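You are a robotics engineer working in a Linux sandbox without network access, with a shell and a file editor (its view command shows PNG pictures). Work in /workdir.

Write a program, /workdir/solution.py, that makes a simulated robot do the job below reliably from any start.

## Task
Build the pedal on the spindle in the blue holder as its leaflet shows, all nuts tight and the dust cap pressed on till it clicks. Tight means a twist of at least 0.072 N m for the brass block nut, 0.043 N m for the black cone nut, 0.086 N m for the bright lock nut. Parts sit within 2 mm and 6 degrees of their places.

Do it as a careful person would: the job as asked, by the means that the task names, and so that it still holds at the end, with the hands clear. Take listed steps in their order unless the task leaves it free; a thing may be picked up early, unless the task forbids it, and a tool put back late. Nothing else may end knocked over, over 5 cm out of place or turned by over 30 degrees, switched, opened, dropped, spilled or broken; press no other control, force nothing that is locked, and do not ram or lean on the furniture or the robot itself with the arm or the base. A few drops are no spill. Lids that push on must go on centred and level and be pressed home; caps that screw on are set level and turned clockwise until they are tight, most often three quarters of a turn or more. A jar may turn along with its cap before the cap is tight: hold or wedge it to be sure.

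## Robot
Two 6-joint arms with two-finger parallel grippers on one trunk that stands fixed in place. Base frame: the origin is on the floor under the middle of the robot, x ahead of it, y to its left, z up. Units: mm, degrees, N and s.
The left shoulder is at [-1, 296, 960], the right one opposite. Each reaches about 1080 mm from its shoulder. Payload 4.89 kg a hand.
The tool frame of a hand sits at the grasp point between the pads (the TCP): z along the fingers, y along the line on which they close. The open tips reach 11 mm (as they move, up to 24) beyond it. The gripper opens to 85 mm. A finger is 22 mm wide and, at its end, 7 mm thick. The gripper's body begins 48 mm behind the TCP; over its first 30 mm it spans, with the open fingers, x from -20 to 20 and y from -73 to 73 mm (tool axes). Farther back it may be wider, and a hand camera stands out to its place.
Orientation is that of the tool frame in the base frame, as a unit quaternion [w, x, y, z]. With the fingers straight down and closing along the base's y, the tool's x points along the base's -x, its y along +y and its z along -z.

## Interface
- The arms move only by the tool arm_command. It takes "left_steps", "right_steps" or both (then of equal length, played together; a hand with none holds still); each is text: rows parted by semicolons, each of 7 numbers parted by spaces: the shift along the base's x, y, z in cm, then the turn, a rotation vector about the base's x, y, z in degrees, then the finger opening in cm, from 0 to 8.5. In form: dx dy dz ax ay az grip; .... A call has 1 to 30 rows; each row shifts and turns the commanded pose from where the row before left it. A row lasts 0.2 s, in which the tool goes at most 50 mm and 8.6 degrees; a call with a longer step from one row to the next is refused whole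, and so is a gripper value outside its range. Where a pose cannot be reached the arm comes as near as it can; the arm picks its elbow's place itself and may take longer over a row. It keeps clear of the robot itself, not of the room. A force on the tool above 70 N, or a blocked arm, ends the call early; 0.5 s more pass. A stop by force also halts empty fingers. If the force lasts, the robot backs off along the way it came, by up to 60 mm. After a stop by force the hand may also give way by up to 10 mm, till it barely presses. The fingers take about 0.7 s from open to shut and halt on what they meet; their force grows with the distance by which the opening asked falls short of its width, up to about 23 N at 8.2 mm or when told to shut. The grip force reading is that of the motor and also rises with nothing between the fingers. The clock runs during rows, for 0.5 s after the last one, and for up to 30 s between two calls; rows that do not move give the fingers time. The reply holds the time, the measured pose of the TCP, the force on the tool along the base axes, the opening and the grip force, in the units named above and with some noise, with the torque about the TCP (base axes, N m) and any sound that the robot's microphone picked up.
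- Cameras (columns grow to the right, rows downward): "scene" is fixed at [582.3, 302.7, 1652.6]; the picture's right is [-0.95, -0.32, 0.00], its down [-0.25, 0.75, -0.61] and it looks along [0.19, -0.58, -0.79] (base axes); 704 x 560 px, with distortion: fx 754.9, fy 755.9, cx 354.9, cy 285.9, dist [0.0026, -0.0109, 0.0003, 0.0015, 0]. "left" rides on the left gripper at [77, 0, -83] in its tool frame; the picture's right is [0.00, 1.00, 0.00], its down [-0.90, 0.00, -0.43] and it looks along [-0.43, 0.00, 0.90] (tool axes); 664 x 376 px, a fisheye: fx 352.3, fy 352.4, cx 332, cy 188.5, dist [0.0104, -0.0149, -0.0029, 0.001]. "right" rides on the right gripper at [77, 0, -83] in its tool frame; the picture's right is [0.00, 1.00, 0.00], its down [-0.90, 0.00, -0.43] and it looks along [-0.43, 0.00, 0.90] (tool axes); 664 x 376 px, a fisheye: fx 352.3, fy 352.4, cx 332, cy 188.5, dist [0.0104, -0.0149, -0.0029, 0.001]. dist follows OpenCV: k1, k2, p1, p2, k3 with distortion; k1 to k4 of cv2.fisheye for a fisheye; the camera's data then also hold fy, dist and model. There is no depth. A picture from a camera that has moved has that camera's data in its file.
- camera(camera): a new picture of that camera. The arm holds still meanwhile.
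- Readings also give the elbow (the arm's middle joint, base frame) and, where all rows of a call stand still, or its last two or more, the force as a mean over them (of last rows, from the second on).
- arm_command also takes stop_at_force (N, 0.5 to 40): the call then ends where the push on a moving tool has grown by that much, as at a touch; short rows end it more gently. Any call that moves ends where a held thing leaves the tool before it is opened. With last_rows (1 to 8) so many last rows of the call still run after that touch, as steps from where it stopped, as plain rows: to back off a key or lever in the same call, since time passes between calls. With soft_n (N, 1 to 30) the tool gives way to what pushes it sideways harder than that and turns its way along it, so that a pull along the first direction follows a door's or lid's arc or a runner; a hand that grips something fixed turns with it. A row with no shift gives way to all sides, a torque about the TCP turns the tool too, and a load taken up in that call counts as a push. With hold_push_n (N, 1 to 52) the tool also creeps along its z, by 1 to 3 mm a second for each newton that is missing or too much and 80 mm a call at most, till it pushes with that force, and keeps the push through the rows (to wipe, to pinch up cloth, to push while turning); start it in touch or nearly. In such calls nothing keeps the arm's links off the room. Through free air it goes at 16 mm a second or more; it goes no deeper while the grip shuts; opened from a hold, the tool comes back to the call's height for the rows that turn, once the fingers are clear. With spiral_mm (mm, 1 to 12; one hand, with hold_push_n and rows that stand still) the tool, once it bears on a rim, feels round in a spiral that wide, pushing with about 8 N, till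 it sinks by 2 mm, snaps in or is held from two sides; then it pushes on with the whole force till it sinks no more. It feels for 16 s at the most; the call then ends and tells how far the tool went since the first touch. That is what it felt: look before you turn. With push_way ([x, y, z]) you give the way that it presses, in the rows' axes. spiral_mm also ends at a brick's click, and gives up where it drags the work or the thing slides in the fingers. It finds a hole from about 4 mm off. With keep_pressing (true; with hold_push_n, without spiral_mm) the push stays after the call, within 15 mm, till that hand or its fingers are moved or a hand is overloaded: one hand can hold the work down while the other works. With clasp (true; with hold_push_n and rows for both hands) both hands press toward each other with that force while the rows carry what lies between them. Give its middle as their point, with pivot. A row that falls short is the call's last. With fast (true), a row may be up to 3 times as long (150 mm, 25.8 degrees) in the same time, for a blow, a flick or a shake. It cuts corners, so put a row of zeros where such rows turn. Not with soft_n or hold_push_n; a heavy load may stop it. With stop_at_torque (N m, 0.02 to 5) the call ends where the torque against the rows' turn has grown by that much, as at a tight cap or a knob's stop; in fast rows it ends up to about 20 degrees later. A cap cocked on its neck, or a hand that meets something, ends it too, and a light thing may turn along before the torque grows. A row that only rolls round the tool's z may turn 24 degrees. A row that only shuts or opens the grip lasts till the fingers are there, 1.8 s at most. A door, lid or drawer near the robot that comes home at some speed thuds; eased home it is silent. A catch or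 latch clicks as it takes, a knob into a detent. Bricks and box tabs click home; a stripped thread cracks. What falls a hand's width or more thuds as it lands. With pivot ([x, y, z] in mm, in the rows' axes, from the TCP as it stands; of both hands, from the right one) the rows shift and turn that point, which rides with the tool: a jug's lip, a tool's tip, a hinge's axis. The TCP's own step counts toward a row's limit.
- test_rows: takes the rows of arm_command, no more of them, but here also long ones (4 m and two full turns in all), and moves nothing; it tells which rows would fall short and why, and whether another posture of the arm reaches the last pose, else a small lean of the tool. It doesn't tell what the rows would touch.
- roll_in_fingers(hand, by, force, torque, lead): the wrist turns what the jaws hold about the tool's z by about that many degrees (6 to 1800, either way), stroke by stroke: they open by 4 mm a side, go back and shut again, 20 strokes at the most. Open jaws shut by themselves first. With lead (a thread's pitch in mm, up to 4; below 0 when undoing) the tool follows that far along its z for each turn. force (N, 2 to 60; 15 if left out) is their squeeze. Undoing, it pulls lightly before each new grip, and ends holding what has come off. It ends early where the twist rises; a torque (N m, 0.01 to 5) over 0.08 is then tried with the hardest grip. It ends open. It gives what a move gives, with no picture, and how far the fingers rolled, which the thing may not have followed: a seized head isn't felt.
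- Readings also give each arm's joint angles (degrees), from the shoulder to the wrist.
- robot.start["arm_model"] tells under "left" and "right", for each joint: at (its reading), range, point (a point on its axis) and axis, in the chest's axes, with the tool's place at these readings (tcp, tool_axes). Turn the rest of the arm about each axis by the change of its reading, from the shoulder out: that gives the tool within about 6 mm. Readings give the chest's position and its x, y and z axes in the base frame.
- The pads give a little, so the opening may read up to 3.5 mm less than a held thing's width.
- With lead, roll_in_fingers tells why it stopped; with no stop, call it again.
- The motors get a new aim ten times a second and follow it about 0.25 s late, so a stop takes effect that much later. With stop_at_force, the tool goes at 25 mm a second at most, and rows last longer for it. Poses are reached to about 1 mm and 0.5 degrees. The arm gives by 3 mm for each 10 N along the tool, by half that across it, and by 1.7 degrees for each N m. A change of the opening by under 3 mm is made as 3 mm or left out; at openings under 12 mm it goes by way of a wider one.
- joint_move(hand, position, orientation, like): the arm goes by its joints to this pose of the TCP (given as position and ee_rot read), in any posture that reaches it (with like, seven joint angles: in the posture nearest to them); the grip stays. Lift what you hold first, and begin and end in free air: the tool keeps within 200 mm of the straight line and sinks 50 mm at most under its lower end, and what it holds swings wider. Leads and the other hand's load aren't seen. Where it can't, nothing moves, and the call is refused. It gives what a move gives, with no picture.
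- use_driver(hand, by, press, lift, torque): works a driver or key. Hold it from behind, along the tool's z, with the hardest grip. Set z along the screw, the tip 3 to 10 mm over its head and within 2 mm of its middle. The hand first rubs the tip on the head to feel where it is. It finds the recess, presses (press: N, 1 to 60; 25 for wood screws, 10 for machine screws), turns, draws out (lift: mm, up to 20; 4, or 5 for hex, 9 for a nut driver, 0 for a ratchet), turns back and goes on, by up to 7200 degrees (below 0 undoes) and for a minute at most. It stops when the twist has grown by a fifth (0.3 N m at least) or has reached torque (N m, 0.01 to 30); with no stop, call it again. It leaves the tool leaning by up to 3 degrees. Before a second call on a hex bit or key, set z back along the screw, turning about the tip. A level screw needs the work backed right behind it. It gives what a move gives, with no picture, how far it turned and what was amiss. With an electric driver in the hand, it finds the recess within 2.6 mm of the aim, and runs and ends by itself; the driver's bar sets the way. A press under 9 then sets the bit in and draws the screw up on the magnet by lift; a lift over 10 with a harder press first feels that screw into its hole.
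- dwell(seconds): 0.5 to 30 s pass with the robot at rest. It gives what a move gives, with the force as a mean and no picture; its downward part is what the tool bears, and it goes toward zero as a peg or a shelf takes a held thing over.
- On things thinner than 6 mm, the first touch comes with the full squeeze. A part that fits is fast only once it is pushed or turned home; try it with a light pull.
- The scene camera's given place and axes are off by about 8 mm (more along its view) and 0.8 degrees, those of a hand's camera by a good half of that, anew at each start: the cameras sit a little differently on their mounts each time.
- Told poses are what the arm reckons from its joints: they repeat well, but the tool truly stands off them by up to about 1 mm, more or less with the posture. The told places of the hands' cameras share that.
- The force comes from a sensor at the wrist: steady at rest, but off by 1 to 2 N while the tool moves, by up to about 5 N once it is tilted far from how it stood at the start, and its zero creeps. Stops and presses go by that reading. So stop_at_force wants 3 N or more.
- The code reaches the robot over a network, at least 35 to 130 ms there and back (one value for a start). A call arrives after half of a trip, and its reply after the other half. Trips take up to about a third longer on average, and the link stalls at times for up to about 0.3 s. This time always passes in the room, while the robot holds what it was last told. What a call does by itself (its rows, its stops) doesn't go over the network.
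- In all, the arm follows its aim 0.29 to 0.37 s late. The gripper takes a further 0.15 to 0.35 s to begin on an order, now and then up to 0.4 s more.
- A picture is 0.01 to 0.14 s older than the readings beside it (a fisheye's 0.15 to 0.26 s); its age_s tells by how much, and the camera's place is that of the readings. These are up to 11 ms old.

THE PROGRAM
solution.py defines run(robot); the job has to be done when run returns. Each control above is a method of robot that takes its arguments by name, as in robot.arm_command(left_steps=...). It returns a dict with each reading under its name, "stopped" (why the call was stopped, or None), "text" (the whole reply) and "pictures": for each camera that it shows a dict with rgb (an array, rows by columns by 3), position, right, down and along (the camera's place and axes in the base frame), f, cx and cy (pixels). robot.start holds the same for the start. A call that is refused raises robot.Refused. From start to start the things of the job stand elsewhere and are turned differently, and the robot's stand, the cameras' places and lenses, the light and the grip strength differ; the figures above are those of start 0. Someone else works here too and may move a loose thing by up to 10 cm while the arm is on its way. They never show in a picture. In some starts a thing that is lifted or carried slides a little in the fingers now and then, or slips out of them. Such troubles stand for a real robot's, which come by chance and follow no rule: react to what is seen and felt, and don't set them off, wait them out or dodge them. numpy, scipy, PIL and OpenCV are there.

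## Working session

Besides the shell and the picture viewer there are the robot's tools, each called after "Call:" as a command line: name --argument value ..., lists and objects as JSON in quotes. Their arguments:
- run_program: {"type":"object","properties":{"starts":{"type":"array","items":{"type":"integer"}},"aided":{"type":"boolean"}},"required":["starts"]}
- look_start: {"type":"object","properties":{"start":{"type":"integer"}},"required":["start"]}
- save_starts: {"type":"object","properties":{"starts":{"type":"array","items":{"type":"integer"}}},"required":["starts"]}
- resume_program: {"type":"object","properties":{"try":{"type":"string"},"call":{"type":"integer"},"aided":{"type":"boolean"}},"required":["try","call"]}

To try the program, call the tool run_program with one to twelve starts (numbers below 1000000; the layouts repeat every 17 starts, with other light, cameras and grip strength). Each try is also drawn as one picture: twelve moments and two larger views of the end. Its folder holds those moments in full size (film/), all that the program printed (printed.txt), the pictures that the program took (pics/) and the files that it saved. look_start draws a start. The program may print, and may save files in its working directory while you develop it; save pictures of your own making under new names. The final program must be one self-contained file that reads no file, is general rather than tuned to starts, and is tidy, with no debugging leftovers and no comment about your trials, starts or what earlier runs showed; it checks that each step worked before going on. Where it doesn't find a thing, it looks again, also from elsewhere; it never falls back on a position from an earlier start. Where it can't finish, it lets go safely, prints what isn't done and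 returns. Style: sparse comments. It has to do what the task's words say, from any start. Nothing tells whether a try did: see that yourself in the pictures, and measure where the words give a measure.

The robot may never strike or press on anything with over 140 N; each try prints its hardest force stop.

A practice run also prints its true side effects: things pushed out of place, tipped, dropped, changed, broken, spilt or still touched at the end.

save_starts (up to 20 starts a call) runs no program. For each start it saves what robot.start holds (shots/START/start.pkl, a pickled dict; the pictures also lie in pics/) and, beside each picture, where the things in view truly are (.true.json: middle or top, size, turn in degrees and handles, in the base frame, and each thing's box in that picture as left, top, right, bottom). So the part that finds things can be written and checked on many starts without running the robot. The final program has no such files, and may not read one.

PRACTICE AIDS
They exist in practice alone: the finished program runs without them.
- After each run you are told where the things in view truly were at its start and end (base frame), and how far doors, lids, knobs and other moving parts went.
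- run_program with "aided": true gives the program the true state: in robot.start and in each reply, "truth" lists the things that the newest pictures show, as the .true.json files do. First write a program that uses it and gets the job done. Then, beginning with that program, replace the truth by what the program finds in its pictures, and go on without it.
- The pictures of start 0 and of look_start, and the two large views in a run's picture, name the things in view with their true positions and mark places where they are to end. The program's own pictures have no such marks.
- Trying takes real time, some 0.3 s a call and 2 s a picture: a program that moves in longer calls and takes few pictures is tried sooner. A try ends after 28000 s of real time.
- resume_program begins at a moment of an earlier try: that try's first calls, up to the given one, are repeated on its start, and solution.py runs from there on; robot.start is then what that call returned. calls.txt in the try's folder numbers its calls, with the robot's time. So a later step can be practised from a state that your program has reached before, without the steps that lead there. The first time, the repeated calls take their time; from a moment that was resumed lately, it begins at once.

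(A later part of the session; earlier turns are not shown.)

```bash
cd /workdir/dev; cat p5_scene.py p6_loose.py p7_world.py
```

```text
# ---------------------------------------------------------------- finding the bench

def level_grid(T, xs, ys, z=0.0):
    return place(T, grid(xs, ys, [z])[:, :, 0])


def find_table_height(views):
    heights = np.arange(600, 900, 6.0)
    spread = []
    for z in heights:
        stack = seen(views, level_grid(pose(), np.arange(450, 900, 8), np.arange(-550, 0, 8), z))[..., 0]
        stack = stack[:, np.isfinite(stack).all(0)]
        stack -= stack.mean(1, keepdims=True)
        spread.append(np.minimum(stack.std(0), 0.15).mean() if stack.shape[1] > 300 else 1)
    return heights[np.argmin(spread)] - 4


def colour_cast(views, table):
    """What to take off the colours so that the table's wood has its usual ones."""
    colour = mosaic(views, level_grid(pose(), np.arange(450, 900, 8), np.arange(-550, 0, 8), table))
    return np.float32([0, np.nanpercentile(colour[..., 1], 60) - 0.33, np.nanpercentile(colour[..., 2], 25) - 0.012])


def find_holder(views, table):
    """Rough places of blue things on the table that have the holder's size, the likeliest first."""
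    step = 3.0
    P = level_grid(pose(), np.arange(300, 1150, step), np.arange(-800, 400, step), table + 20)
    warmth = np.nan_to_num(mosaic(views, P)[..., 1], nan=0.1)
    labels, count = ndimage.label(ndimage.binary_opening(ndimage.binary_closing(warmth < -0.08, iterations=2), iterations=2))
    found = []
    for label in range(1, count + 1):
        blob = labels == label
        if 2500 < blob.sum() * step ** 2 < 13000:
            around = ndimage.binary_dilation(blob, iterations=8) & ~ndimage.binary_dilation(blob, iterations=3)
            centre, (a, b), angle = cv2.minAreaRect(P[blob][:, :2].astype(np.float32))
            misfit = abs(max(a, b) - 125) + 2 * abs(min(a, b) - 62) + 100 * np.mean(warmth[around] < 0.15)
            found.append((misfit, pose([*centre, table], rz(90 + wrap(angle - 90 * (a > b), 180)))))
    return [T for misfit, T in sorted(found, key=lambda item: item[0]) if misfit < 100]


def nearest_views(views, point, count):
    showing = [v for v in views if sample(v.free, v.px(point)) > 0.9]
    return sorted(showing, key=lambda v: norm(v.eye - point))[:count]


def find_boards(views, site):
    """The two boards next to the holder: (stands, parts, pose) of each."""
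    step = 3.0
    axis = np.arange(-480, 481, step)
    colour = np.nan_to_num(mosaic(views, level_grid(site, axis, axis, 9)))
    table = np.median(colour[abs(axis + 270) < 60][:, abs(axis) < 200].reshape(-1, 3), 0)
    pale = np.clip((colour[..., 2] - table[2] - 0.012) / 0.025, 0, 1) * (colour[..., 1] > 0.08)
    peaks, middle = [], (len(axis) - 1) / 2
    for yaw in range(-90, 90, 3):
        turned = cv2.warpAffine(pale, cv2.getRotationMatrix2D((middle, middle), -yaw, 1), pale.shape)
        inner, outer = cv2.blur(turned, (59, 85)), cv2.blur(turned, (67, 93))
        match = inner - (outer * 67 * 93 - inner * 59 * 85) / (67 * 93 - 59 * 85)
        for i, j in np.argwhere((match == ndimage.maximum_filter(match, 41)) & (match > 0.3)):
            peaks.append((match[i, j], site @ pose(R=rz(yaw)) @ pose([axis[i], axis[j], 0])))
    places = []
    for _, T in sorted(peaks, key=lambda peak: -peak[0]):
        if norm(T[:3, 3] - site[:3, 3]) < 380 and all(norm(T[:3, 3] - other[:3, 3]) > 170 for other in places):
            places.append(T)
    options = [T @ pose(R=rz(yaw)) for T in places[:3] for yaw in (0, 180)]
    found = []
    for stands, parts in BOARDS:
        spots = np.array([place(at, shape.middle) for _, shape, at in parts])
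        ring = np.column_stack([arc(24, 0, 315, 8), np.zeros(8)])
        patch = np.column_stack([arc(4, 0, 300, 6), np.zeros(6)])
        marks = [np.nan_to_num(abs(mosaic(views, place(T, spots[:, None] + patch))[..., :2]
                                   - np.median(mosaic(views, place(T, spots[:, None] + ring)), 1)[:, None, :2])).sum(-1).mean(1)
                 for T in options]
        quality = [np.minimum(mark, 0.3).mean() for mark in marks]
        if not options or max(quality) < 0.15:
            return None
        T = options[int(np.argmax(quality))]
        T, score = fit(BOARD, T, nearest_views(views, T[:3, 3], 8), upright_freedom(4, 1, 2), spacing=8)
        found.append((stands, parts, shifted(T, Z * (site[2, 3] - T[2, 3]))))
    return found


def find_wall(views, site, side):
    """How far from the holder the table ends at a green wall on that side (1 left, -1 right), if it does."""
    out = np.arange(100, 600, 2.0)
    colour = np.nan_to_num(mosaic(views, level_grid(site, np.arange(-150, 150, 10), side * out)))
    wood = np.median(colour[..., 1], 0) > 0.15
    green = ndimage.binary_opening(~wood & (np.median(colour[..., 2], 0) > 0.05), iterations=10)
    return out[wood & (out < out[green].min())].max() if green.any() and wood.any() else None


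def find_leaflets(views, site):
    """Points on the leaflets that lean behind the holder."""
    ahead, across = np.arange(100, 330, 2.0), np.arange(-400, 600, 5.0)
    colour = np.nan_to_num(mosaic(views, level_grid(site, ahead, across)))
    white = (abs(colour[..., 1] - 0.03) < 0.1) & (colour[..., 0] > np.median(colour[:20, :, 0]) - 0.05) & (colour[..., 2] < 0.04)
    white = ndimage.binary_opening(white, np.ones((3, 9)))
    foot = ndimage.grey_opening(np.where(white.any(0), ahead[white.argmax(0)], 999), 13)
    feet = np.column_stack([foot, across, 0 * foot])[foot < foot.min() + 45]
    slope = np.arange(0, 330, 5.0)[:, None] * (turn(Y * LEAFLET_LEAN) @ Z)
    return place(site, feet[:, None] + slope).reshape(-1, 3) if white.any() else np.zeros((0, 3))


# ---------------------------------------------------------------- finding loose parts

def grey_cue(view):
    brightness, warmth, _ = view.colour.transpose(2, 0, 1)
    return np.clip((0.26 - warmth) / 0.08, 0, 1) * (warmth > -0.1) * np.clip((5.3 - brightness) / 0.4, 0, 1)


def thin_cue(view):
    soft = cv2.GaussianBlur(view.rgb, (0, 0), 0.8)
    d = np.log(soft + 8.0) - np.log(cv2.medianBlur(soft, 27) + 8.0)
    return cv2.GaussianBlur(np.clip((abs(d.mean(-1)) + 2 * abs(d[..., 0] - d[..., 2]) - 0.08) / 0.15, 0, 1), (0, 0), 1.5)


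class Volume:
    """For each small cell of a box on the table, how much more the views show a cue there than around it."""
    STEP = 3.0

    def __init__(self, views, cue, surround, low, high):
        self.low = np.asarray(low, float)
        self.P = grid(*[np.arange(a, b, self.STEP) for a, b in zip(low, high)]).astype(np.float32)
        total = sum(sample(np.dstack([cue(v) * v.free, v.free]).astype(np.float32), v.px(self.P)) for v in views)
        share = total[..., 0] / (total[..., 1] + 0.5)
        inner = np.maximum(share - 0.8 * ndimage.gaussian_filter(share, surround / self.STEP), 0)[1:-1, 1:-1, 1:-1]
        self.value = np.pad(inner, 1)

    def index(self, P):
        index = np.rint((P - self.low) / self.STEP).astype(np.int32)
        return tuple(np.clip(index[..., k], 0, n - 1) for k, n in enumerate(self.value.shape))

    def erase(self, points, cells=1):
        mask = np.zeros(self.value.shape, bool)
        mask[self.index(points)] = True
        self.value[ndimage.binary_dilation(mask, iterations=cells)] = 0

    def seeds(self, count):
        soft = ndimage.gaussian_filter(self.value, 0.8)
        ridge = sum(soft == ndimage.maximum_filter1d(soft, 5, axis) for axis in range(3)) >= 2
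        return self.P[ridge][np.argsort(-soft[ridge])[:count]]

    def match(self, poses, inside, outside=None):
        """How well the cue fills the inside points and not the outside ones, for things that rest on the bench."""
        at = lambda points: points @ poses[..., :3, :3].swapaxes(-1, -2) + poses[..., None, :3, 3]
        score = np.sqrt(self.value[self.index(at(inside))]).mean(-1)
        if outside is None:
            return score
        lowest = at(inside)[..., 2].min(-1) - self.low[2]
        return score - 0.7 * self.value[self.index(at(outside))].mean(-1) - 0.02 * np.maximum(abs(lowest - 9) - 8, 0)

    def rods(self, length, count):
        """Poses whose z runs along the best straight stretches."""
        k = np.arange(600) + 0.5
        ways = np.column_stack([np.sqrt(1 - (k / 600) ** 2)[:, None] * np.column_stack([np.cos(2.4 * k), np.sin(2.4 * k)]), k / 600])
        seeds, steps = self.seeds(3000), np.linspace(-0.5, 0.5, 9)[:, None, None] * length
        scores = np.array([np.sqrt(self.value[self.index(seeds + steps * way)]).mean(0) for way in ways])
        best = [pose(seeds[i], swing(Z, ways[scores[:, i].argmax()])) for i in np.argsort(-scores.max(0))[:count * 8]]
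        return np.array(distinct(best, 0 * Z, 11, count))

    def settle(self, poses, inside, outside, count):
        """Improves poses by a random local search; returns the best distinct ones."""
        rng, middle = np.random.default_rng(0), inside.mean(0)
        for size in (5, 4, 3, 2, 1.5, 1):
            moves = np.tile(np.eye(4), (120, 1, 1))
            moves[1:, :3, :3] = turn(rng.normal(size=(119, 3)) * size * 0.8)
            moves[1:, :3, 3] = rng.normal(size=(119, 3)) * size * [0.5, 0.5, 1.6] + middle - moves[1:, :3, :3] @ middle
            tries = poses[:, None] @ moves
            scores = self.match(tries, inside, outside)
            poses = tries[np.arange(len(poses)), scores.argmax(1)]
        return distinct(poses[np.argsort(-scores.max(1))], middle, 24, count)


def distinct(poses, middle, gap, count):
    found, places = [], np.zeros((0, 3))
    for T in poses:
        if len(found) < count and (norm(places - place(T, middle)) > gap).all():
            found.append(T)
            places = np.vstack([places, place(T, middle)])
    return found


def rings(radius, heights, count=6):
    return np.array([[*xy, z] for z in heights for xy in arc(radius, 0, 360 - 360 / count, count)])


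def end_for_end(shape):
    return pose(2 * shape.middle * Z, turn(180 * X))


def block_guesses(volume, count):
    inside, outside = rings(7, np.linspace(4, 78, 7), 4), np.vstack([rings(20, (15, 41, 67)), rings(5, (-8, 90), 4)])
    return [[T @ pose(R=rz(roll)) for roll in (0, 30, 60, 90, 120, 150)]
            for T in volume.settle(volume.rods(70, 100) @ pose(-41 * Z), inside, outside, count)]


def cap_guesses(volume, count):
    inside, outside = rings(7, (-7, 0, 7), 4), np.vstack([rings(21, (0, 8)), rings(7, (22, 30), 3)])
    starts = np.array([pose(p) for p in volume.seeds(2000)])
    found = distinct(starts[np.argsort(-volume.match(starts, inside, outside))][:300], 0 * Z, 20, count)
    leans = [np.eye(3), turn(180 * X)] + [rz(yaw) @ turn(90 * X) for yaw in range(0, 360, 30)]
    return [[T @ pose(R=R) @ pose(-CAP.middle) for R in leans] for T in found]


def frame_guesses(volume, count):
    bolts = grid([-BOLT, BOLT], [0], np.linspace(8, 96, 12)).reshape(2, -1, 3)
    inside = np.vstack([*bolts, grid([-32, -16, 16, 32], [-6, 6], [2]).reshape(-1, 3)])
    outside = grid([-BOLT, BOLT], [0], [-14, 112]).reshape(-1, 3)
    rolls = np.array([pose(R=rz(roll)) @ flip @ pose([BOLT, 0, -z]) for roll in range(0, 360, 5)
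                      for flip in (np.eye(4), pose(R=turn(180 * X))) for z in (38, 52, 66)])
    tries = volume.rods(75, 150)[:, None] @ rolls
    scores = np.minimum(*[volume.match(tries, bolt) for bolt in bolts]) + volume.match(tries, inside, outside)
    order = np.argsort(-scores.max(1))[:50]
    found = volume.settle(tries[order, scores.argmax(1)[order]], inside, outside, count)
    return [[T @ way @ pose(z * Z) for way in (np.eye(4), end_for_end(FRAME)) for z in (-6, 0, 6)] for T in found]


def any_freedom(shape, T, shift, angle):
    spin = [T[:3, 2] * angle * 2] * (shape in (BLOCK, FRAME, PLATE, BRASS_NUT, CONE_NUT, LOCK_NUT))
    return freedom(shift * np.eye(3), [T[:3, 0] * angle, T[:3, 1] * angle] + spin)


def best_fit(shape, guesses, views, shift, angle, others=()):
    views = nearest_views(views, place(guesses[0], shape.middle), 6)
    if not views:
        return guesses[0], 0.0
    fits = [fit(shape, T, views, any_freedom(shape, T, shift, angle), spacing=3.5, rounds=1, tries=12, others=others) for T in guesses]
    T = max(fits, key=lambda found: found[1])[0]
    return fit(shape, T, views, any_freedom(shape, T, shift / 2, angle / 2), spacing=2.5, rounds=1, others=others)


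# ---------------------------------------------------------------- keeping clear of things

class Part:
    def __init__(self, name, shape, T):
        self.name, self.shape, self.T = name, shape, T
        self.fitted = False

    @property
    def middle(self):
        return place(self.T, self.shape.middle)


def hand_boxes(opening):
    """Low and high corners, in the tool frame, of boxes that cover the gripper and its camera."""
    half, tip = opening / 2, pad_tip(opening)
    finger = [(11, half, half + 7, tip - 38, tip), (8, half + 7, half + 12, tip - 45, tip - 6),
              (19.5, half - 1, half + 31, -60, tip - 39), (19.5, max(half - 10, 0), half + 31, -60, -38)]
    boxes = [((-x, min(s * y0, s * y1), z0), (x, max(s * y0, s * y1), z1)) for x, y0, y1, z0, z1 in finger for s in (-1, 1)]
    wide = max(42, half + 31)
    boxes += [((-20, -wide, -80), (20, wide, -48)), ((-31, -wide, -100), (31, wide, -80)), ((-38, -38, -150), (38, 38, -100)),
              ((-56, -17, -120), (-34, 17, -82)), ((68, -14, -110), (96, 14, -82)), ((37, -8, -126), (80, 8, -100))]
    return np.array(boxes, float)


def corners(boxes):
    return np.concatenate([np.stack([boxes[:, i, 0], boxes[:, j, 1], boxes[:, k, 2]], -1)
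                           for i, j, k in itertools.product((0, 1), repeat=3)])


class World:
    """What stands where, and how clear of it the arm would be."""
    FAR = 15.0

    def __init__(self, kin):
        self.kin, self.site, self.table = kin, None, None
        self.fixed, self.parts, self.boards, self.walls = [], [], [], []
        self.leaflets = np.zeros((0, 3))

    def support(self, point):
        """The height of the table or board under a point."""
        on_board = any(BOARD.distance(place(inv(T), point) * [1, 1, 0] + 4 * Z) < 0 for T in self.boards)
        return self.table + BOARD.size[2] * on_board

    def solids(self, skip=()):
        return self.fixed + [(p.shape, p.T) for p in self.parts if p not in skip and p.T is not None]

    def points(self, skip=()):
        P = np.vstack([place(T, shape.skin) for shape, T in self.solids(skip)] + [self.leaflets])
        return P[P[:, 2] > self.table + 1].astype(np.float32)

    def room(self, poses):
        """How far the arm's links stay from the walls, the table and the leaflets; negative out of reach."""
        elbow, wrist1, wrist2, centre, _ = self.kin.solve(poses)[2]
        links = np.stack([elbow, wrist1, wrist2, centre, (wrist2 + centre) / 2, centre + 60 * poses[..., :3, 2]], -2)
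        gap = (links[..., 2] - self.table - 60).min(-1)
        for inward, offset in self.walls:
            gap = np.minimum(gap, (links @ inward - offset - 54).min(-1))
        if len(self.leaflets):
            gap = np.minimum(gap, self.leaflet_tree.query(links)[0].min(-1) - 60)
        return np.where(self.kin.reaches(poses), gap, -99)

    def clearance(self, poses, opening, P, load=None, floor=-99.0):
        """The least gap between the hand, with its load (shape, place in the hand), and the points P, table or walls."""
        boxes, least = hand_boxes(opening).astype(np.float32), self.FAR
        outer, low, high = corners(boxes), boxes[:, 0].min(0) - self.FAR, boxes[:, 1].max(0) + self.FAR
        for T in np.reshape(poses, (-1, 4, 4)):
            ends = place(T, outer)
            least = min([least, ends[:, 2].min() - self.table] + [(ends @ inward).min() - offset for inward, offset in self.walls])
            q = (P - T[:3, 3].astype(np.float32)) @ T[:3, :3].astype(np.float32)
            near = q[(q[:, 2] < high[2]) & (q[:, 2] > low[2])]
            near = near[((near[:, :2] > low[:2]) & (near[:, :2] < high[:2])).all(1), None]
            if len(near):
                outside = np.maximum(boxes[:, 0] - near, near - boxes[:, 1])
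                least = min(least, (norm(np.maximum(outside, 0)) + np.minimum(outside.max(-1), 0)).min())
            if load is not None:
                least = min(least, load[0].distance(place(inv(load[1]), q), self.FAR).min())
            if least < floor:
                break
        return least
```

```bash
cd /workdir/dev; cat p90_look.py p91_hand.py
```

```text
# ---------------------------------------------------------------- moving and looking

OVERVIEWS = [[(450, -250, 0, 10), (600, -330, 0, 5), (620, -170, -40, 5)],
             [(400, -100, 0, 10), (520, -380, 20, 10), (680, -250, 0, 15)]]
SURVEY = [(-290, 220, 0, -10), (-290, 60, 0, -10), (-290, -90, 0, -10), (-150, -90, 0, -10), (-150, 60, 0, -10),
          (-150, 220, 0, -10), (-30, 200, 0, 5), (-20, 60, 0, 0), (-20, -90, 0, 0), (70, -90, 0, 5), (70, 60, 0, 10),
          (70, 200, 0, 20), (20, 130, 90, 0), (-140, 130, 90, 0), (-140, 60, -90, 0), (40, 60, -90, 0),
          (20, -100, -90, 5), (-140, -100, -90, 5)]


class Worker:
    """The right arm with its camera, in the world that it has seen."""

    def __init__(self, robot):
        self.robot, self.arm = robot, Arm(robot, 'right')
        self.world = World(self.arm.kin)
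        self.told_mount = self.mount = inv(self.arm.T) @ View(robot.start['pictures']['right'], 85).told
        self.cast = np.zeros(3, np.float32)
        self.held = self.hold = None

    def look(self):
        self.arm.rows(np.zeros(3))
        view = View(self.robot.camera(camera='right')['pictures']['right'], self.arm.width)
        view.colour -= self.cast
        return view.mount(self.told_mount, self.mount)

    def look_from(self, T):
        if self.arm.line(T):
            raise Failed('the arm was stopped while looking round')
        return self.look()

    def survey_views(self):
        site, views = self.world.site, []
        for ahead, left, yaw, pitch in SURVEY:
            T = site @ pose([ahead, left, 220], hand_rot(yaw, pitch))
            T[0, 3] = max(T[0, 3], 400)
            views.append(self.look_from(T))
        return views + [self.look_from(site @ pose([0, 0, 185], hand_rot(yaw))) for yaw in (-90, 0, 90)]

    def survey(self):
        """Finds the holder, calibrates the camera and maps the bench."""
        world, views = self.world, []
        left = Arm(self.robot, 'left')
        left.line(pose([430, 330, 1150], DOWN))
        for places in OVERVIEWS:
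            views += [self.look_from(pose([x, y, 1120], hand_rot(yaw, pitch))) for x, y, yaw, pitch in places]
            table = find_table_height(views)
            cast = colour_cast(views, table)
            self.cast = self.cast + cast
            for view in views:
                view.colour -= cast
            guesses = find_holder(views, table)
            if guesses:
                break
        else:
            raise Failed('the blue holder was not found')
        world.site = guesses[0] @ pose(R=rz(-90))
        near = self.survey_views()
        views += near
        self.mount = calibrate(views, self.told_mount)
        for view in views:
            view.mount(self.told_mount, self.mount)
        holder, score = fit(HOLDER, guesses[0], nearest_views(views, guesses[0][:3, 3], 8), upright_freedom(8, 8, 4), 4, rounds=3)
        if score < 0.4:
            raise Failed('the blue holder was not recognised')
        world.holder, world.site, world.table = holder, holder @ pose(R=rz(-90)), holder[2, 3]
        world.fixed.append((HOLDER, holder))
        for side in (-1, 1):
            edge = find_wall(views, world.site, side)
            if edge is not None:
                inward = -side * world.site[:3, 1]
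                world.walls.append((inward, inward @ world.site[:3, 3] - edge))
        world.leaflets = find_leaflets(views, world.site)
        world.leaflet_tree = cKDTree(world.leaflets)
        boards = find_boards(views, world.site) or find_boards(views + self.survey_views(), world.site)
        if not boards:
            raise Failed('the boards with the parts were not found')
        for stands, parts, T in boards:
            world.boards.append(T)
            world.fixed += [(BOARD, T), (stands, T)]
            world.parts += [Part(name, shape, T @ at) for name, shape, at in parts]
        world.parts += [Part('frame', FRAME, None), Part('tread block', BLOCK, None), Part('tread block', BLOCK, None),
                        Part('dust cap', CAP, None)]
        self.find_missing(near)
        return views

    def find_missing(self, views):
        """Searches the views for the parts whose place isn't known."""
        world = self.world
        low, high = world.site[:3, 3] + [-390, -310, 0], world.site[:3, 3] + [260, 330, 106]
        behind = np.vstack([world.leaflets + d * world.site[:3, 0] for d in range(0, 120, 4)])
        for shape, cue, surround, guess in ((BLOCK, grey_cue, 21, block_guesses), (CAP, grey_cue, 21, cap_guesses),
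                                            (FRAME, thin_cue, 9, frame_guesses)):
            missing = [part for part in world.parts if part.T is None and part.shape is shape and part is not self.held]
            if not missing:
                continue
            volume = Volume(views, cue, surround, low, high)
            volume.erase(behind[behind[:, 2] < high[2]], 2)
            for known, T in world.solids():
                if known in (BLOCK, CAP):
                    volume.erase(place(T, known.skin), 3)
            volume.erase(world.points())
            fits = [best_fit(shape, guesses, views, 3, 4) for guesses in guess(volume, len(missing) + 3)]
            found = distinct([T for T, score in sorted(fits, key=lambda f: -f[1]) if score > 0.41], shape.middle, 15, len(missing))
            for part, T in zip(missing, found):
                part.T = T

    def load(self):
        return None if self.held is None else (self.held.shape, self.hold)

    def route(self, goal):
        """A clear way to goal: straight if possible, else up, across and down, or by way of the free front."""
        world, start, opening = self.world, self.arm.T, max(self.arm.grip, self.arm.width)
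        P, load = world.points([self.held]), self.load()
        need = min(7.0, *[world.clearance(T, opening, P, load) - 0.7 for T in (start, goal)])
        lifted = lambda T, z: shifted(T, Z * max(z - T[2, 3], 0))
        routes = [[start, goal]]
        for z in world.table + np.array([110, 150, 190, 240, 290]):
            routes.append([start, lifted(start, z), lifted(goal, z), goal])
        for z in world.table + np.array([190, 240, 290]):
            for yaw in (0, 90, -90):
                front = world.site @ pose([-130, 60, z - world.table], hand_rot(yaw))
                for inward in (0, 50):
                    ends = [shifted(lifted(T, z), -inward * world.site[:3, 0]) for T in (start, goal)]
                    routes.append([start, ends[0], front, ends[1], goal])
        for stops in routes:
            fine = np.concatenate([world.kin.path(a, b, 8, 3) for a, b in zip(stops, stops[1:])])
            inner = np.minimum(norm(fine[:, :3, 3] - start[:3, 3]), norm(fine[:, :3, 3] - goal[:3, 3])) > 25
            if (world.room(fine).min() > min(0, world.room(start) - 1) and world.clearance(fine, opening, P, load, need) >= need
                    and world.clearance(fine[inner], opening, P, load, need) >= min(need + 3, 7)):
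                return stops
        return None

    def travel(self, goal):
        stops = self.route(goal)
        if stops is None:
            raise Failed('no clear way for the arm')
        stops[0] = self.arm.aim
        legs = [self.world.kin.path(a, b, 25) for a, b in zip(stops, stops[1:])]
        legs = [np.concatenate([leg[1:], leg[-1:]]) for leg in legs if not np.allclose(leg[0], leg[-1], atol=0.02)]
        if legs and self.arm.follow(np.concatenate([self.arm.aim[None]] + legs)[:-1]):
            raise Failed('the arm was stopped on its way')
        if norm(self.arm.p - goal[:3, 3]) > 4:
            raise Failed('the arm fell short of its goal')


# ---------------------------------------------------------------- taking hold

ROUND = (SEAL, CAGE, LOWER_CUP, UPPER_CUP, WASHER, BARREL, CAP)
NUTS = (BRASS_NUT, CONE_NUT, LOCK_NUT)
# Width between the pads, height of the hold on the part, and how far a pad may reach below that height.
RING_HOLDS = {SEAL: (22, 2, 4.5), CAGE: (16.4, 1.8, 4.8), LOWER_CUP: (22, 0.9, 4.5), UPPER_CUP: (22, 10.1, 4.5),
              WASHER: (15.8, 1, 4.5), BRASS_NUT: (11, 5.5, 4.8), CONE_NUT: (13, 6.5, 4.8), LOCK_NUT: (12, 4.5, 4.2)}


class Grasp:
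    """A way to hold a part: the tool's pose in the part's frame."""

    def __init__(self, width, at, yaw, pitch, on_pad, cost):
        self.width, self.pitch, self.cost = width, pitch, cost
        self.G = pose(at, hand_rot(yaw, pitch)) @ pose([-on_pad[0], 0, on_pad[1] - pad_tip(width)])


def near_corner(pitch, reach):
    """The spot on a pad (across it, back from its tip) that its lowest corner reaches so far below."""
    s, c = abs(np.sin(np.radians(pitch))), np.cos(np.radians(pitch))
    if s < 0.1:
        return 0.0, reach
    inset = reach / (s + c)
    return np.sign(pitch) * (11 - inset), inset


def grasps(shape):
    if shape in RING_HOLDS:
        width, height, reach = RING_HOLDS[shape]
        yaws = range(0, 360, 60 if shape in NUTS else 15)
        return [Grasp(width, height * Z, yaw, pitch, near_corner(pitch, reach), cost)
                for yaw in yaws for pitch, cost in ((-35, 0), (-28, 2), (-43, 2), (-52, 5), (-18, 6), (0, 8))]
    pitches = (0, -15, 15, -30, 30, -45, 45, -60, 60, -72, 72)
    if shape is BARREL:
        return [Grasp(16, 72 * Z, yaw, pitch, (0, 14), abs(pitch + 10) / 10) for yaw in range(0, 360, 30) for pitch in pitches]
    if shape is CAP:
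        return [Grasp(25.8, 14 * Z, yaw, pitch, near_corner(pitch, 10), abs(pitch) / 10)
                for yaw in range(0, 360, 15) for pitch in pitches]
    if shape is PLATE:
        return [Grasp(27.8, 1.3 * Z, yaw, pitch, near_corner(pitch, 4.5), abs(pitch + 30) / 10)
                for yaw in (0, 180) for pitch in pitches[:7]]
    if shape is FRAME:
        return [Grasp(57.6, height * Z, yaw, pitch, near_corner(pitch, 9), abs(pitch) / 10 + abs(height - 70) / 20)
                for yaw in (90, 270) for pitch in pitches for height in (72, 60, 45, 30)]
    return [Grasp(24.6 if yaw % 180 == 0 else 21.6, height * Z, yaw, pitch, near_corner(pitch, 12), abs(pitch) / 10 + abs(height - 65) / 20)
            for yaw in (0, 90, 180, 270) for pitch in pitches for height in (66, 55, 41)]


def turns_allowed(shape):
    return range(0, 360, 15) if shape in ROUND + NUTS else (0, 180)


def stretch(T, way, length, step=6.0):
    return np.array([shifted(T, way * d) for d in np.linspace(0, length, int(np.ceil(length / step)) + 1)])


class Handler(Worker):
    def way_in(self, part, grasp):
        """How to come at a part with a grasp: (cost, opening, way out), or None."""
        world, T = self.world, part.T @ grasp.G
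        if world.room(T) < 0 or T[2, 2] > -0.3:
            return None
        others = world.points([part])
        others = others[norm(others - T[:3, 3]) < 330]
        shut = world.clearance(T, grasp.width, others)
        if shut < 0.3:
            return None
        everything = np.vstack([others, place(part.T, part.shape.skin).astype(np.float32)])
        for gap, extra in ((5, 0), (3, 1), (2, 3)):
            opening = grasp.width + 2 * gap
            for way in (Z, -T[:3, 2]):
                path = stretch(T, way, 45)
                least = world.clearance(path, opening, everything, floor=0.8)
                if least >= 0.8 and world.room(path).min() >= 0:
                    lift = stretch(shifted(T, 4 * Z), Z, 60)
                    if world.room(lift).min() >= 0 and world.clearance(lift, grasp.width, others, floor=0.8) >= 0.8:
                        return extra + max(0, 2.5 - least) + max(0, 20 - world.room(T)) / 10, opening, way
        return None

    def way_down(self, part, hold, width, seat, top):
        """How to bring a held part down a rod from height top: (cost, the part's pose at its seat, drop left), or None."""
        world, options = self.world, []
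        P = world.points([part])
        P = P[norm(P - seat[:3, 3]) < 330]
        for spin in turns_allowed(part.shape):
            T = seat @ pose(R=rz(spin)) @ inv(hold)
            room = world.room(np.array([T, shifted(T, Z * (top + 25 - seat[2, 3])), shifted(T, Z * (top - seat[2, 3]) - 40 * T[:3, 2])])).min()
            if room >= 0:
                options.append((abs(wrap(bearing(-T[:3, 0]) - 90)) / 90 + max(0, 20 - room) / 10, spin, T))
        best = None
        for cost, spin, T in sorted(options, key=lambda option: option[0]):
            if best and cost > best[0]:
                break
            clear = lambda rise: min(world.clearance(shifted(T, Z * rise), w, P) for w in (width, width + 7)) >= 1.0
            depth, drop = top - seat[2, 3], None
            for rise in np.r_[np.arange(depth, 8, -6), 8, 6, 5, 4, 3, 2, 1, 0]:
                if rise <= depth:
                    if not clear(rise):
                        break
                    drop = rise
            if drop is not None and (best is None or cost + drop / 4 < best[0]):
                if world.clearance(stretch(shifted(T, Z * drop), -T[:3, 2], 40), width + 7, P, floor=1) >= 1:
                    best = cost + drop / 4, seat @ pose(R=rz(spin)), drop
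        return best

    def choose(self, part, onward):
        """The best grasp that can take the part and for which onward gives a plan (cost first)."""
        best, known = None, {}
        for grasp in sorted(grasps(part.shape), key=lambda g: g.cost):
            if best and grasp.cost + min(plan[0] for plan in known.values() if plan) >= best[0]:
                break
            way = self.way_in(part, grasp)
            if way is None:
                continue
            key = grasp.pitch if part.shape in ROUND + NUTS else grasp
            if key not in known:
                known[key] = onward(grasp)
            if known[key]:
                cost = grasp.cost + way[0] + known[key][0] + abs(wrap(bearing(-(part.T @ grasp.G)[:3, 0]) - 90)) / 120
                if best is None or cost < best[0]:
                    best = cost, grasp, way, known[key]
        return best

    def close_in(self, T, way, distance, force=6):
        """Comes to T against way from distance away, in shorter and shorter legs that trim the sideways error."""
        for left in [d for d in (10, 5, 2.2) if d < distance - 2] + [0]:
            if self.arm.line(shifted(T, way * left), step=5 if left >= 10 else 1.2, stop_at_force=force):
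                return False
        return True

    def pick(self, part, grasp, opening, way):
        arm = self.arm
        arm.fingers(opening)
        self.travel(shifted(part.T @ grasp.G, way * 45))
        view = self.look()
        T, score = fit(part.shape, part.T, [view], upright_freedom(1.5, 0, 3 * (part.shape not in ROUND)), 1.2)
        print('  pre', part.name, T[:3, 3] - part.T[:3, 3], round(score, 2), 'pitch', grasp.pitch, 'yaw', bearing(-arm.T[:3, 0]).round(), opening, way)  #dbg
        show('pre ' + part.name, view, [(part.shape, T)])  #dbg
        part.T = T
        if not self.close_in(part.T @ grasp.G, way, 45):
            raise Failed('the hand met something on its way to the ' + part.name)
        print('  at', arm.p - (part.T @ grasp.G)[:3, 3])  #dbg
        arm.fingers(max(grasp.width - 9, 0))
        arm.feel()
        print('  width', arm.width, grasp.width, arm.force)  #dbg
        self.held, self.hold = part, inv(arm.T) @ part.T
        self.hold[1, 3] = inv(grasp.G)[1, 3]
        arm.shift(12 * Z, step=3)
        print('  lifted', arm.width, arm.force)  #dbg
        arm.shift(48 * Z, step=16)
        part.T = None
```

```bash
cd /workdir/dev; cat p92_job.py x3.py dbg.py mk.py dv.py mont.py; tail -5 ../runs/015_start0/calls.txt; ls ../runs/015_start0
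```

```text
# ---------------------------------------------------------------- building

SPINDLE_TOP = 145.0
SEARCH = [(0.8 * r * np.cos(t), 0.8 * r * np.sin(t), 0) for r, count in ((1, 6), (2, 10)) for t in np.arange(count) * 2 * np.pi / count]


class Builder(Handler):
    def part(self, name, fitted=False):
        return next(p for p in self.world.parts if p.name == name and p.fitted == fitted)

    def sight(self, part, seat, top, guide):
        """Looks at the held part and the rod's tip in one picture; returns the seat as seen from here."""
        world = self.world
        T = shifted(seat, Z * (top + 10 - seat[2, 3])) @ inv(self.hold)
        self.travel(shifted(T, -28 * unit(T[:3, 0] * [1, 1, 0])))
        view = self.look()
        P, side = view.tool @ self.hold, view.tool[:3, 1]
        ahead = np.cross(side, Z)
        tall = part.shape in (FRAME, BARREL, BLOCK, CAP)
        ways = freedom([0.6 * side, 1.2 * ahead] + [1.5 * Z] * tall, [1.5 * side] * (tall or part.shape is PLATE) + [Z] * (part.shape is PLATE))
        Q, score = fit(part.shape, P, [view], ways, 1.0 + tall)
        self.hold = inv(view.tool) @ Q
        others = [(part.shape, Q)] + [(p.shape, p.T) for p in world.parts if p.fitted and p is not guide]
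        shape, at = (SPINDLE, world.holder) if guide is None else (guide.shape, guide.T)
        H, found = fit(shape, at, [view], upright_freedom(1, 0, 1.5 * (guide is not None)), 1.0, others=others)
        print('  inhand', (place(Q, part.shape.middle) - place(P, part.shape.middle)) @ np.array([ahead, side, Z]).T, 'turn', turn_of(Q[:3, :3] @ P[:3, :3].T) @ np.array([ahead, side, Z]).T, round(score, 2), 'rod', H[:3, 3] - at[:3, 3], wrap(bearing(H[:, 0]) - bearing(at[:, 0])).round(1), round(found, 2))  #dbg
        show('hand', view, [(part.shape, Q), (shape, H)], place(Q, part.shape.middle * .6) - 10 * ahead, 110 if tall or part.shape is PLATE else 75)  #dbg
        return H @ inv(at) @ seat

    def lower(self, seat, top, drop):
        """Brings the held part down the rod, feeling round where it catches; returns how far above its seat it ends."""
        arm = self.arm
        at = lambda z, d=0: shifted(seat, Z * (z - seat[2, 3]) + d) @ inv(self.hold)
        height = lambda: (arm.T @ self.hold)[2, 3]
        end, offset = seat[2, 3] + drop, np.zeros(3)
        arm.line(at(top + 10))
        passed = self.close_in(at(max(top - 4, end)), Z, 14, 3)
        for _ in range(4):
            if passed and height() > end + 0.7:
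                passed = not arm.line(at(end, offset), step=4, stop_at_force=4)
            print('  lower', passed, (height() - self.world.table).round(1), (end - self.world.table).round(1), arm.p - at(height(), offset)[:3, 3], arm.feel())  #dbg
            if passed or height() < end + 1.2:
                break
            stuck = height()
            for d in SEARCH:
                arm.line(at(stuck + 3, offset + d))
                passed = not arm.line(at(max(stuck - 3, end), offset + d), step=1.2, stop_at_force=3)
                print('   try', np.round(d, 1), passed, (height() - stuck).round(1))  #dbg
                if passed:
                    offset = offset + d
                    break
            else:
                break
        return height() - seat[2, 3]

    def take_for(self, part, seat, top):
        """Picks a part up with a hold that can bring it to its seat."""
        plan = self.choose(part, lambda g: self.way_down(part, inv(g.G), g.width, seat, top))
        print(part.name, 'plan', plan and (round(plan[0], 1), plan[1].pitch, plan[2], round(plan[3][0], 1), plan[3][2]))  #dbg
        if plan is None or plan[3][2] > 12:
            self.stand_up(part)
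            plan = self.choose(part, lambda g: self.way_down(part, inv(g.G), g.width, seat, top))
            print(part.name, 'plan', plan and (round(plan[0], 1), plan[1].pitch, plan[2], round(plan[3][0], 1), plan[3][2]))  #dbg
        _, grasp, (_, opening, way), _ = plan
        self.pick(part, grasp, opening, way)
        return grasp

    def let_go(self, part, T, width):
        self.arm.fingers(width + 7)
        self.held, part.T = None, T
        self.arm.shift(-40 * self.arm.T[:3, 2], step=10)

    def way_to_stand(self, part, grasp):
        """A free spot on the table where a part held so can be stood up: (cost, its pose there), or None."""
        world = self.world
        P = world.points([part])
        spots = [place(world.site, [ahead, left, 0]) for ahead in (-130, -190, -250, -310) for left in (0, 70, -70, 140, -140, 210)]
        for number, spot in enumerate(spots):
            if norm((P - spot)[:, :2]).min() < 60:
                continue
            for yaw in (90, 270, 0, 180):
                upright = pose(spot, rz(yaw + bearing(world.site[:, 0])))
                T = upright @ grasp.G
                if (part.shape in ROUND or yaw % 180 == 90) and world.room(stretch(T, Z, 60)).min() > 10 \
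                        and world.clearance(stretch(T, -T[:3, 2], 40), grasp.width + 10, P, floor=3) >= 3:
                    return number / 10, upright
        return None

    def stand_up(self, part):
        """Stands a part upright on a free spot, where it can be taken from above."""
        plans = []
        for T in [part.T] + [part.T @ end_for_end(BLOCK)] * (part.shape is BLOCK):
            part.T = T
            plans.append((self.choose(part, lambda g: self.way_to_stand(part, g)), T))
        plans = [plan for plan in plans if plan[0]]
        if not plans:
            raise Failed('the %s cannot be reached' % part.name)
        (_, grasp, (_, opening, way), (_, upright)), part.T = min(plans, key=lambda plan: plan[0][0])
        print(' stand', grasp.pitch, grasp.G[:3, 3], opening, way, upright[:3, 3])  #dbg
        self.pick(part, grasp, opening, way)
        self.travel(shifted(upright, 25 * Z) @ inv(self.hold))
        view = self.look()
        P, side = view.tool @ self.hold, view.tool[:3, 1]
        Q, score = fit(part.shape, P, [view], freedom([0.6 * side, 2 * np.cross(side, Z), 2 * Z], [3 * side]), 2.0)
        print('  inhand', Q[:3, 3] - P[:3, 3], turn_of(Q[:3, :3] @ P[:3, :3].T), round(score, 2))  #dbg
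        show('stand', view, [(part.shape, Q)])  #dbg
        self.hold = inv(view.tool) @ Q
        self.arm.line(shifted(upright, 7 * Z) @ inv(self.hold), step=6)
        stopped = self.arm.line(shifted(upright, -5 * Z) @ inv(self.hold), step=1.2, stop_at_force=3)
        print('  set', bool(stopped), (self.arm.T @ self.hold)[:3, 3] - upright[:3, 3], self.arm.feel())  #dbg
        self.let_go(part, upright, grasp.width + 4)
        self.inspect(part)

    def viewpoints(self, point, count, distance=150):
        """Clear tool poses from which the camera sees a point from different sides."""
        world, found = self.world, []
        P = world.points([self.held])
        start = bearing(-self.arm.T[:3, 0])
        for steep, reach in ((55, distance), (40, distance + 25), (70, distance + 50), (40, distance + 70), (25, distance + 90)):
            for yaw in sorted(range(-180, 180, 30), key=lambda yaw: abs(wrap(yaw - start)) + abs(yaw) / 2):
                way = rz(yaw) @ turn(Y * steep) @ X
                T = pose(R=hand_rot(yaw, 72 - steep))
                T[:3, 3] = point - reach * way - T[:3, :3] @ self.mount[:3, 3]
                if (all(abs(wrap(yaw - other)) >= 60 for other, _ in found) and world.room(T) > 5
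                        and world.clearance(T, 85, P, self.load()) >= 10):
                    found.append((yaw, T))
                    if len(found) == count:
                        return [T for _, T in found]
        return [T for _, T in found]

    def views_of(self, point, count):
        views = []
        self.arm.fingers(60)
        for T in self.viewpoints(point, count):
            self.travel(T)
            views.append(self.look())
        return views

    def inspect(self, part):
        """Measures a loose part's pose from close by."""
        views = self.views_of(part.middle, 2)
        T, score = fit(part.shape, part.T, views, any_freedom(part.shape, part.T, 2, 2), 2.0, others=self.world.solids([part])[:1])
        print('  inspect', part.name, place(T, part.shape.middle) - part.middle, turn_of(T[:3, :3] @ part.T[:3, :3].T), round(score, 2))  #dbg
        for view in views: show('inspect', view, [(part.shape, T)])  #dbg
        part.T = T

    def slide_on(self, name, seat, guide=None):
        part = self.part(name)
        top = self.world.table + SPINDLE_TOP if guide is None else guide.T[2, 3] + FRAME.size[2]
        if part.shape in (FRAME, BLOCK, CAP):
            self.inspect(part)
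            if part.shape is BLOCK and part.T[2, 2] < 0:
                part.T = part.T @ end_for_end(BLOCK)
        grasp = self.take_for(part, seat, top)
        _, seat, drop = self.way_down(part, self.hold, grasp.width, seat, top)
        seat = self.sight(part, seat, top, guide)
        left = self.lower(seat, top, drop)
        show('down', self.look(), [(part.shape, self.arm.T @ self.hold)])  #dbg
        self.let_go(part, seat, grasp.width)
        part.fitted = True
        views = self.views_of(part.middle, 2)
        others = [(p.shape, p.T) for p in self.world.parts if p.fitted and p is not part]
        T, score = fit(part.shape, seat, views, upright_freedom(0.5, 1, 2 * (part.shape not in ROUND)), 1.5, others=others)
        print('  seat', round(left, 1), T[:3, 3] - seat[:3, 3], wrap(bearing(T[:, 0]) - bearing(seat[:, 0])).round(1), round(score, 2))  #dbg
        for view in views: show('seat', view, [(part.shape, T)])  #dbg
        if part.shape is FRAME:
            part.T = T


def steps(w):
    H=w.world.holder; on=lambda z: H@pose([0,0,z])
    fr=lambda: w.part('frame',True)
    return [('seal',lambda:w.slide_on('dust seal',on(29.4))),('cage',lambda:w.slide_on('ball cage',on(33.2))),('cup',lambda:w.slide_on('lower cup',on(33.3))),
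      ('frame',lambda:w.slide_on('frame',on(32.7))),('barrel',lambda:w.slide_on('barrel',on(39.4))),
      ('block1',lambda:w.slide_on('tread block',fr().T@pose([BOLT,0,5]),fr())),('block2',lambda:w.slide_on('tread block',fr().T@pose([-BOLT,0,5]),fr())),
      ('plate',lambda:w.slide_on('end plate',fr().T@pose([0,0,86.7]),fr()))]
def run(robot):
    robot=Counted(robot); first,last=ARGS[:2]
    if first=='start':
        w=Builder(robot); w.survey(); save(w,'survey'); first='survey'
    else:
        w=restore(robot,glob.glob('/workdir/runs/%s*/ck_%s.pkl'%(ARGS[2],first))[0]); w.__class__=Builder
    S=steps(w); names=['survey']+[n for n,_ in S]
    for n,f in S[names.index(first):names.index(last)]:
        f(); save(w,n)
import pickle, os, glob, time
np.set_printoptions(precision=2, suppress=True, linewidth=170, legacy='1.25')
class Counted:
    def __init__(s, robot, n=0): s.__dict__.update(r=robot, n=n, start=robot.start, Refused=robot.Refused)
    def __getattr__(s, k):
        f = getattr(s.r, k)
        def g(**kw):
            s.n += 1
            out = f(**kw)
            if k != 'camera':
                s.last = out
                with open('log.txt', 'a') as fh:
                    fh.write('%d %.1f %s %s -> p %s w %s F %s M %s | %s | %s\n' % (s.n, out.get('clock', 0), k, {a: (b if not isinstance(b, str) else '%d rows %s' % (b.count(';') + 1, b[:50])) for a, b in kw.items()},
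                        out.get('right_position'), out.get('right_gripper_width'), out.get('right_mean force', out.get('right_wrist_force')), out.get('right_moment'), out.get('stopped'),
                        {a: b for a, b in out.items() if not a.startswith(('left', 'right', 'chest')) and a not in ('text', 'pictures', 'clock', 'stopped', 'truth')}))
            return out
        return g
class _P(pickle.Pickler):
    def persistent_id(s, o):
        if isinstance(o, Counted): return 'robot'
        if isinstance(o, Shape):
            for k, v in globals().items():
                if v is o: return k
        if isinstance(o, type) and globals().get(o.__name__) is o and o.__module__ == __name__: return o.__name__
        return None
def save(w, name):
    with open('ck_%s.pkl' % name, 'wb') as f: _P(f).dump(w)
    print('CK', name, 'call', w.robot.n)
    open('ck_%s.n' % name, 'w').write(str(w.robot.n))
def restore(robot, path):
    class U(pickle.Unpickler):
        def persistent_load(s, k): return robot if k == 'robot' else globals()[k]
    if robot is not None: robot.n = int(open(path[:-3] + 'n').read())
    return U(open(path, 'rb')).load()
def overlay(view,items,centre,half=40,S=5,gamma=.7,spacing=1.5):
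    u=np.round(view.px(centre)).astype(int)
    A=np.array([[S,0,S*(half-u[0])],[0,S,S*(half-u[1])]],float)
    im=cv2.warpAffine(np.ascontiguousarray(view.rgb[:,:,::-1]),A,(int(2*half*S),int(2*half*S)),flags=cv2.INTER_CUBIC)
    im=(255*(im/255.)**gamma).astype(np.uint8)
    for k,(sh,T) in enumerate(items):
        P,_=sh.edges(place(inv(T),view.eye),spacing)
        for q in view.px(place(T,P))@A[:,:2].T+A[:,2]:
            cv2.circle(im,tuple(np.round(q*16).astype(int)),12,[(0,0,255),(0,255,0),(255,0,255),(255,255,0)][k%4],-1,cv2.LINE_AA,4)
    return im[::-1,::-1].copy()
SHOWN = [0]
def show(label, view, items, centre=None, half=None):
    sh, T = items[0]
    centre = place(T, sh.middle) if centre is None else centre
    half = half or int(np.clip(norm(sh.size) * 0.7 * 350 / norm(view.eye - centre) + 12, 40, 180))
    im = overlay(view, items, centre, half, 180 / half, spacing=max(1.2, half / 35))
    cv2.putText(im, label, (3, 14), 0, .45, (0, 255, 255)); SHOWN[0] += 1
    cv2.imwrite('ov_%03d.png' % SHOWN[0], im)
import glob,sys
src=''.join(open(f).read() for f in sorted(glob.glob('/workdir/dev/p[0-9]*_*.py')))
if len(sys.argv)>1:
    src=src.replace('def run(robot)','def final_run(robot)')+'\n'+open('/workdir/dev/dbg.py').read()+'\nARGS=%r\n'%sys.argv[2:]+open('/workdir/dev/'+sys.argv[1]).read()
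else:
    src=''.join(l for l in src.splitlines(True) if not l.rstrip().endswith('#dbg'))
compile(src,'s','exec'); open('/workdir/solution.py','w').write(src.rstrip()+'\n')
import pickle, glob, json, sys, os, time
for f in sorted(glob.glob('/workdir/dev/p[0-9]*_*.py')): exec(compile(open(f).read(), f, 'exec'))
exec(compile(open('/workdir/dev/dbg.py').read(),'dbg.py','exec'))
from mont import mont
np.set_printoptions(precision=2, suppress=True, linewidth=170, legacy="1.25")
def truth(start):
    T={}
    for c in ['scene','left','right']:
        for t in json.load(open(f'/workdir/shots/{start%17}/pics/000_{c}.true.json'))['things']:
            T[(t['name'],tuple(t['centre']))]=t
    return list(T.values())
def raw_survey(start):
    D=pickle.load(open(sorted(glob.glob(f'/workdir/runs/*_start{start}/survey.pkl'))[-1],'rb'))
    V=[View(v['pic'],v['w']) for v in D['views']]
    M=np.array([inv(pose(v['p'],v['R']))@w.told for v,w in zip(D['views'],V)])
    told=pose(M[:,:3,3].mean(0),Rot.from_matrix(M[:,:3,:3]).mean().as_matrix())
    return V,told,D
def mv_mount(start):
    fn=f'/workdir/dev/cache/mv{start}.pkl'; os.makedirs('/workdir/dev/cache',exist_ok=True)
    V,told,D=raw_survey(start)
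    if not os.path.exists(fn):
        for v in V: v.mount(told,told)
        m=matched_rays(V); tools=np.array([v.tool for v in V])
        mk=lambda x: pose(told[:3,3]+x[:3],turn(x[3:6])@told[:3,:3])
        x=np.zeros(6)
        for lim,fs in ((20,2),(3,.4)):
            k=abs(epipolar_errors(tools@mk(x),m))<lim; mm=[c[k] for c in m]
            x=least_squares(lambda x: np.r_[epipolar_errors(tools@mk(x),mm),x[:3]/5,x[3:]/.5],x,loss='cauchy',f_scale=fs).x
        print(start,x,np.median(abs(epipolar_errors(tools@mk(x),mm))).round(2),k.sum())
        pickle.dump((mk(x),mm),open(fn,'wb'))
    M=pickle.load(open(fn,'rb'))[0]
    for v in V: v.mount(told,M)
    cast=colour_cast(V[:3],740)
    for v in V: v.colour-=cast
    return V,told,M
def ortho(views,o,a,b,ra,rb,s=4,agg=np.median):
    g=grid(np.arange(*ra,1/s),np.arange(*rb,1/s)); P=np.asarray(o)+g[...,:1]*a+g[...,1:]*b
    L=[]
    for v in views:
        uv=v.px(P); c=sample(v.rgb.astype(np.float32),uv); c[sample(v.free,uv)<.9]=np.nan; L.append(c)
    import warnings; warnings.simplefilter('ignore')
    return np.nan_to_num(np.nanmedian(L,0))[:,:,::-1].astype(np.uint8)
def load_pic(f,told,M,opening=85.2):
    p=json.load(open(f[:-3]+'json')); p['rgb']=cv2.imread(f)[:,:,::-1].copy()
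    return View(p,opening).mount(told,M)
def lab(im,ra,rb,s,step=5,g=.7):
    im=(255*(im/255.)**g).astype(np.uint8).copy()
    for a in np.arange(np.ceil(ra[0]/step)*step,ra[1],step):
        cv2.putText(im,'%g'%a,(0,int((a-ra[0])*s)+4),0,.4,(0,0,255))
        for b in np.arange(np.ceil(rb[0]/step)*step,rb[1],step): cv2.circle(im,(int((b-rb[0])*s),int((a-ra[0])*s)),1,(0,255,255),-1)
    for b in np.arange(np.ceil(rb[0]/step)*step,rb[1],step): cv2.putText(im,'%g'%b,(int((b-rb[0])*s)-6,12),0,.4,(0,0,255))
    return im
def side(v,o,ra,rb,s=8,step=5):
    d=unit((np.asarray(o)-v.eye)*[1,1,0])
    return lab(ortho([v],o,-Z,np.cross(d,Z),ra,rb,s),ra,rb,s,step)
def top(vs,o,yaw,ra,rb,s=8,step=5):
    return lab(ortho(vs,o,rz(yaw)@-X,rz(yaw)@-Y,ra,rb,s),ra,rb,s,step)
def hcat(ims,out):
    h=max(i.shape[0] for i in ims)
    M=np.hstack([np.pad(i,((0,h-i.shape[0]),(0,4),(0,0))) for i in ims])
    if out: cv2.imwrite(out,M)
    return M
GOOD=(0,1,2,4,5,7,8,9,10,11,14,15,16)
def known_of(s):
    site,B=pickle.load(open(f'/workdir/dev/cache/site{s}.pkl','rb'))
    K=[(HOLDER,site@pose(R=rz(90)))]
    for (st,parts),T in zip(BOARDS,B): K+=[(BOARD,T),(st,T)]+[(sh,T@at) for _,sh,at in parts]
    return site,K
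def ck(run,name): return restore(None,glob.glob(f'/workdir/runs/{run}*/ck_{name}.pkl')[0])
def pic(run,n,w,opening=None):
    d=glob.glob(f'/workdir/runs/{run}*')[0]
    if opening is None:
        opening=[float(l.split(' w ')[1].split()[0]) for l in open(d+'/log.txt') if int(l.split()[0])<n][-1]
    v=load_pic(f'{d}/pics/{n:03d}_right.png',w.told_mount,w.mount,opening); v.colour-=w.cast; return v
def picnums(run): return [int(os.path.basename(f)[:3]) for f in sorted(glob.glob(f'/workdir/runs/{run}*/pics/*_right.png'))]
import sys, cv2, numpy as np
def mont(ims, cols, out, scale=1.0, rot=False):
    ims=[cv2.imread(i) if isinstance(i,str) else i for i in ims]
    if rot: ims=[i[::-1,::-1] for i in ims]
    if scale!=1: ims=[cv2.resize(i,None,fx=scale,fy=scale,interpolation=cv2.INTER_CUBIC if scale>1 else cv2.INTER_AREA) for i in ims]
    h=max(i.shape[0] for i in ims); w=max(i.shape[1] for i in ims)
    rows=-(-len(ims)//cols)
    M=np.zeros((rows*h,cols*w,3),np.uint8)
    for k,i in enumerate(ims):
        if i.ndim==2: i=np.dstack([i]*3)
        M[k//cols*h:k//cols*h+i.shape[0],k%cols*w:k%cols*w+i.shape[1]]=i
    cv2.imwrite(out,M)
if __name__=='__main__':
    mont(sys.argv[5:],int(sys.argv[2]),sys.argv[1],float(sys.argv[3]),sys.argv[4]=='r')
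238 364.1 s arm_command
239 364.2 s camera
240 367.0 s arm_command
241 367.9 s arm_command
242 368.1 s camera
calls.txt
ck_barrel.n
ck_barrel.pkl
ck_frame.n
ck_frame.pkl
film
film.png
log.txt
ov_001.png
ov_002.png
ov_003.png
ov_004.png
ov_005.png
ov_006.png
ov_007.png
ov_008.png
ov_009.png
ov_010.png
ov_011.png
ov_012.png
pics
printed.txt
solution.py
```

```bash
cd /workdir/dev; python mk.py x3.py barrel plate 015_start0; cat ../runs/015_start0/ck_barrel.n; ls ../start0/pics
```

```text
242000_left.json
000_left.png
000_right.json
000_right.png
000_scene.json
000_scene.png
```

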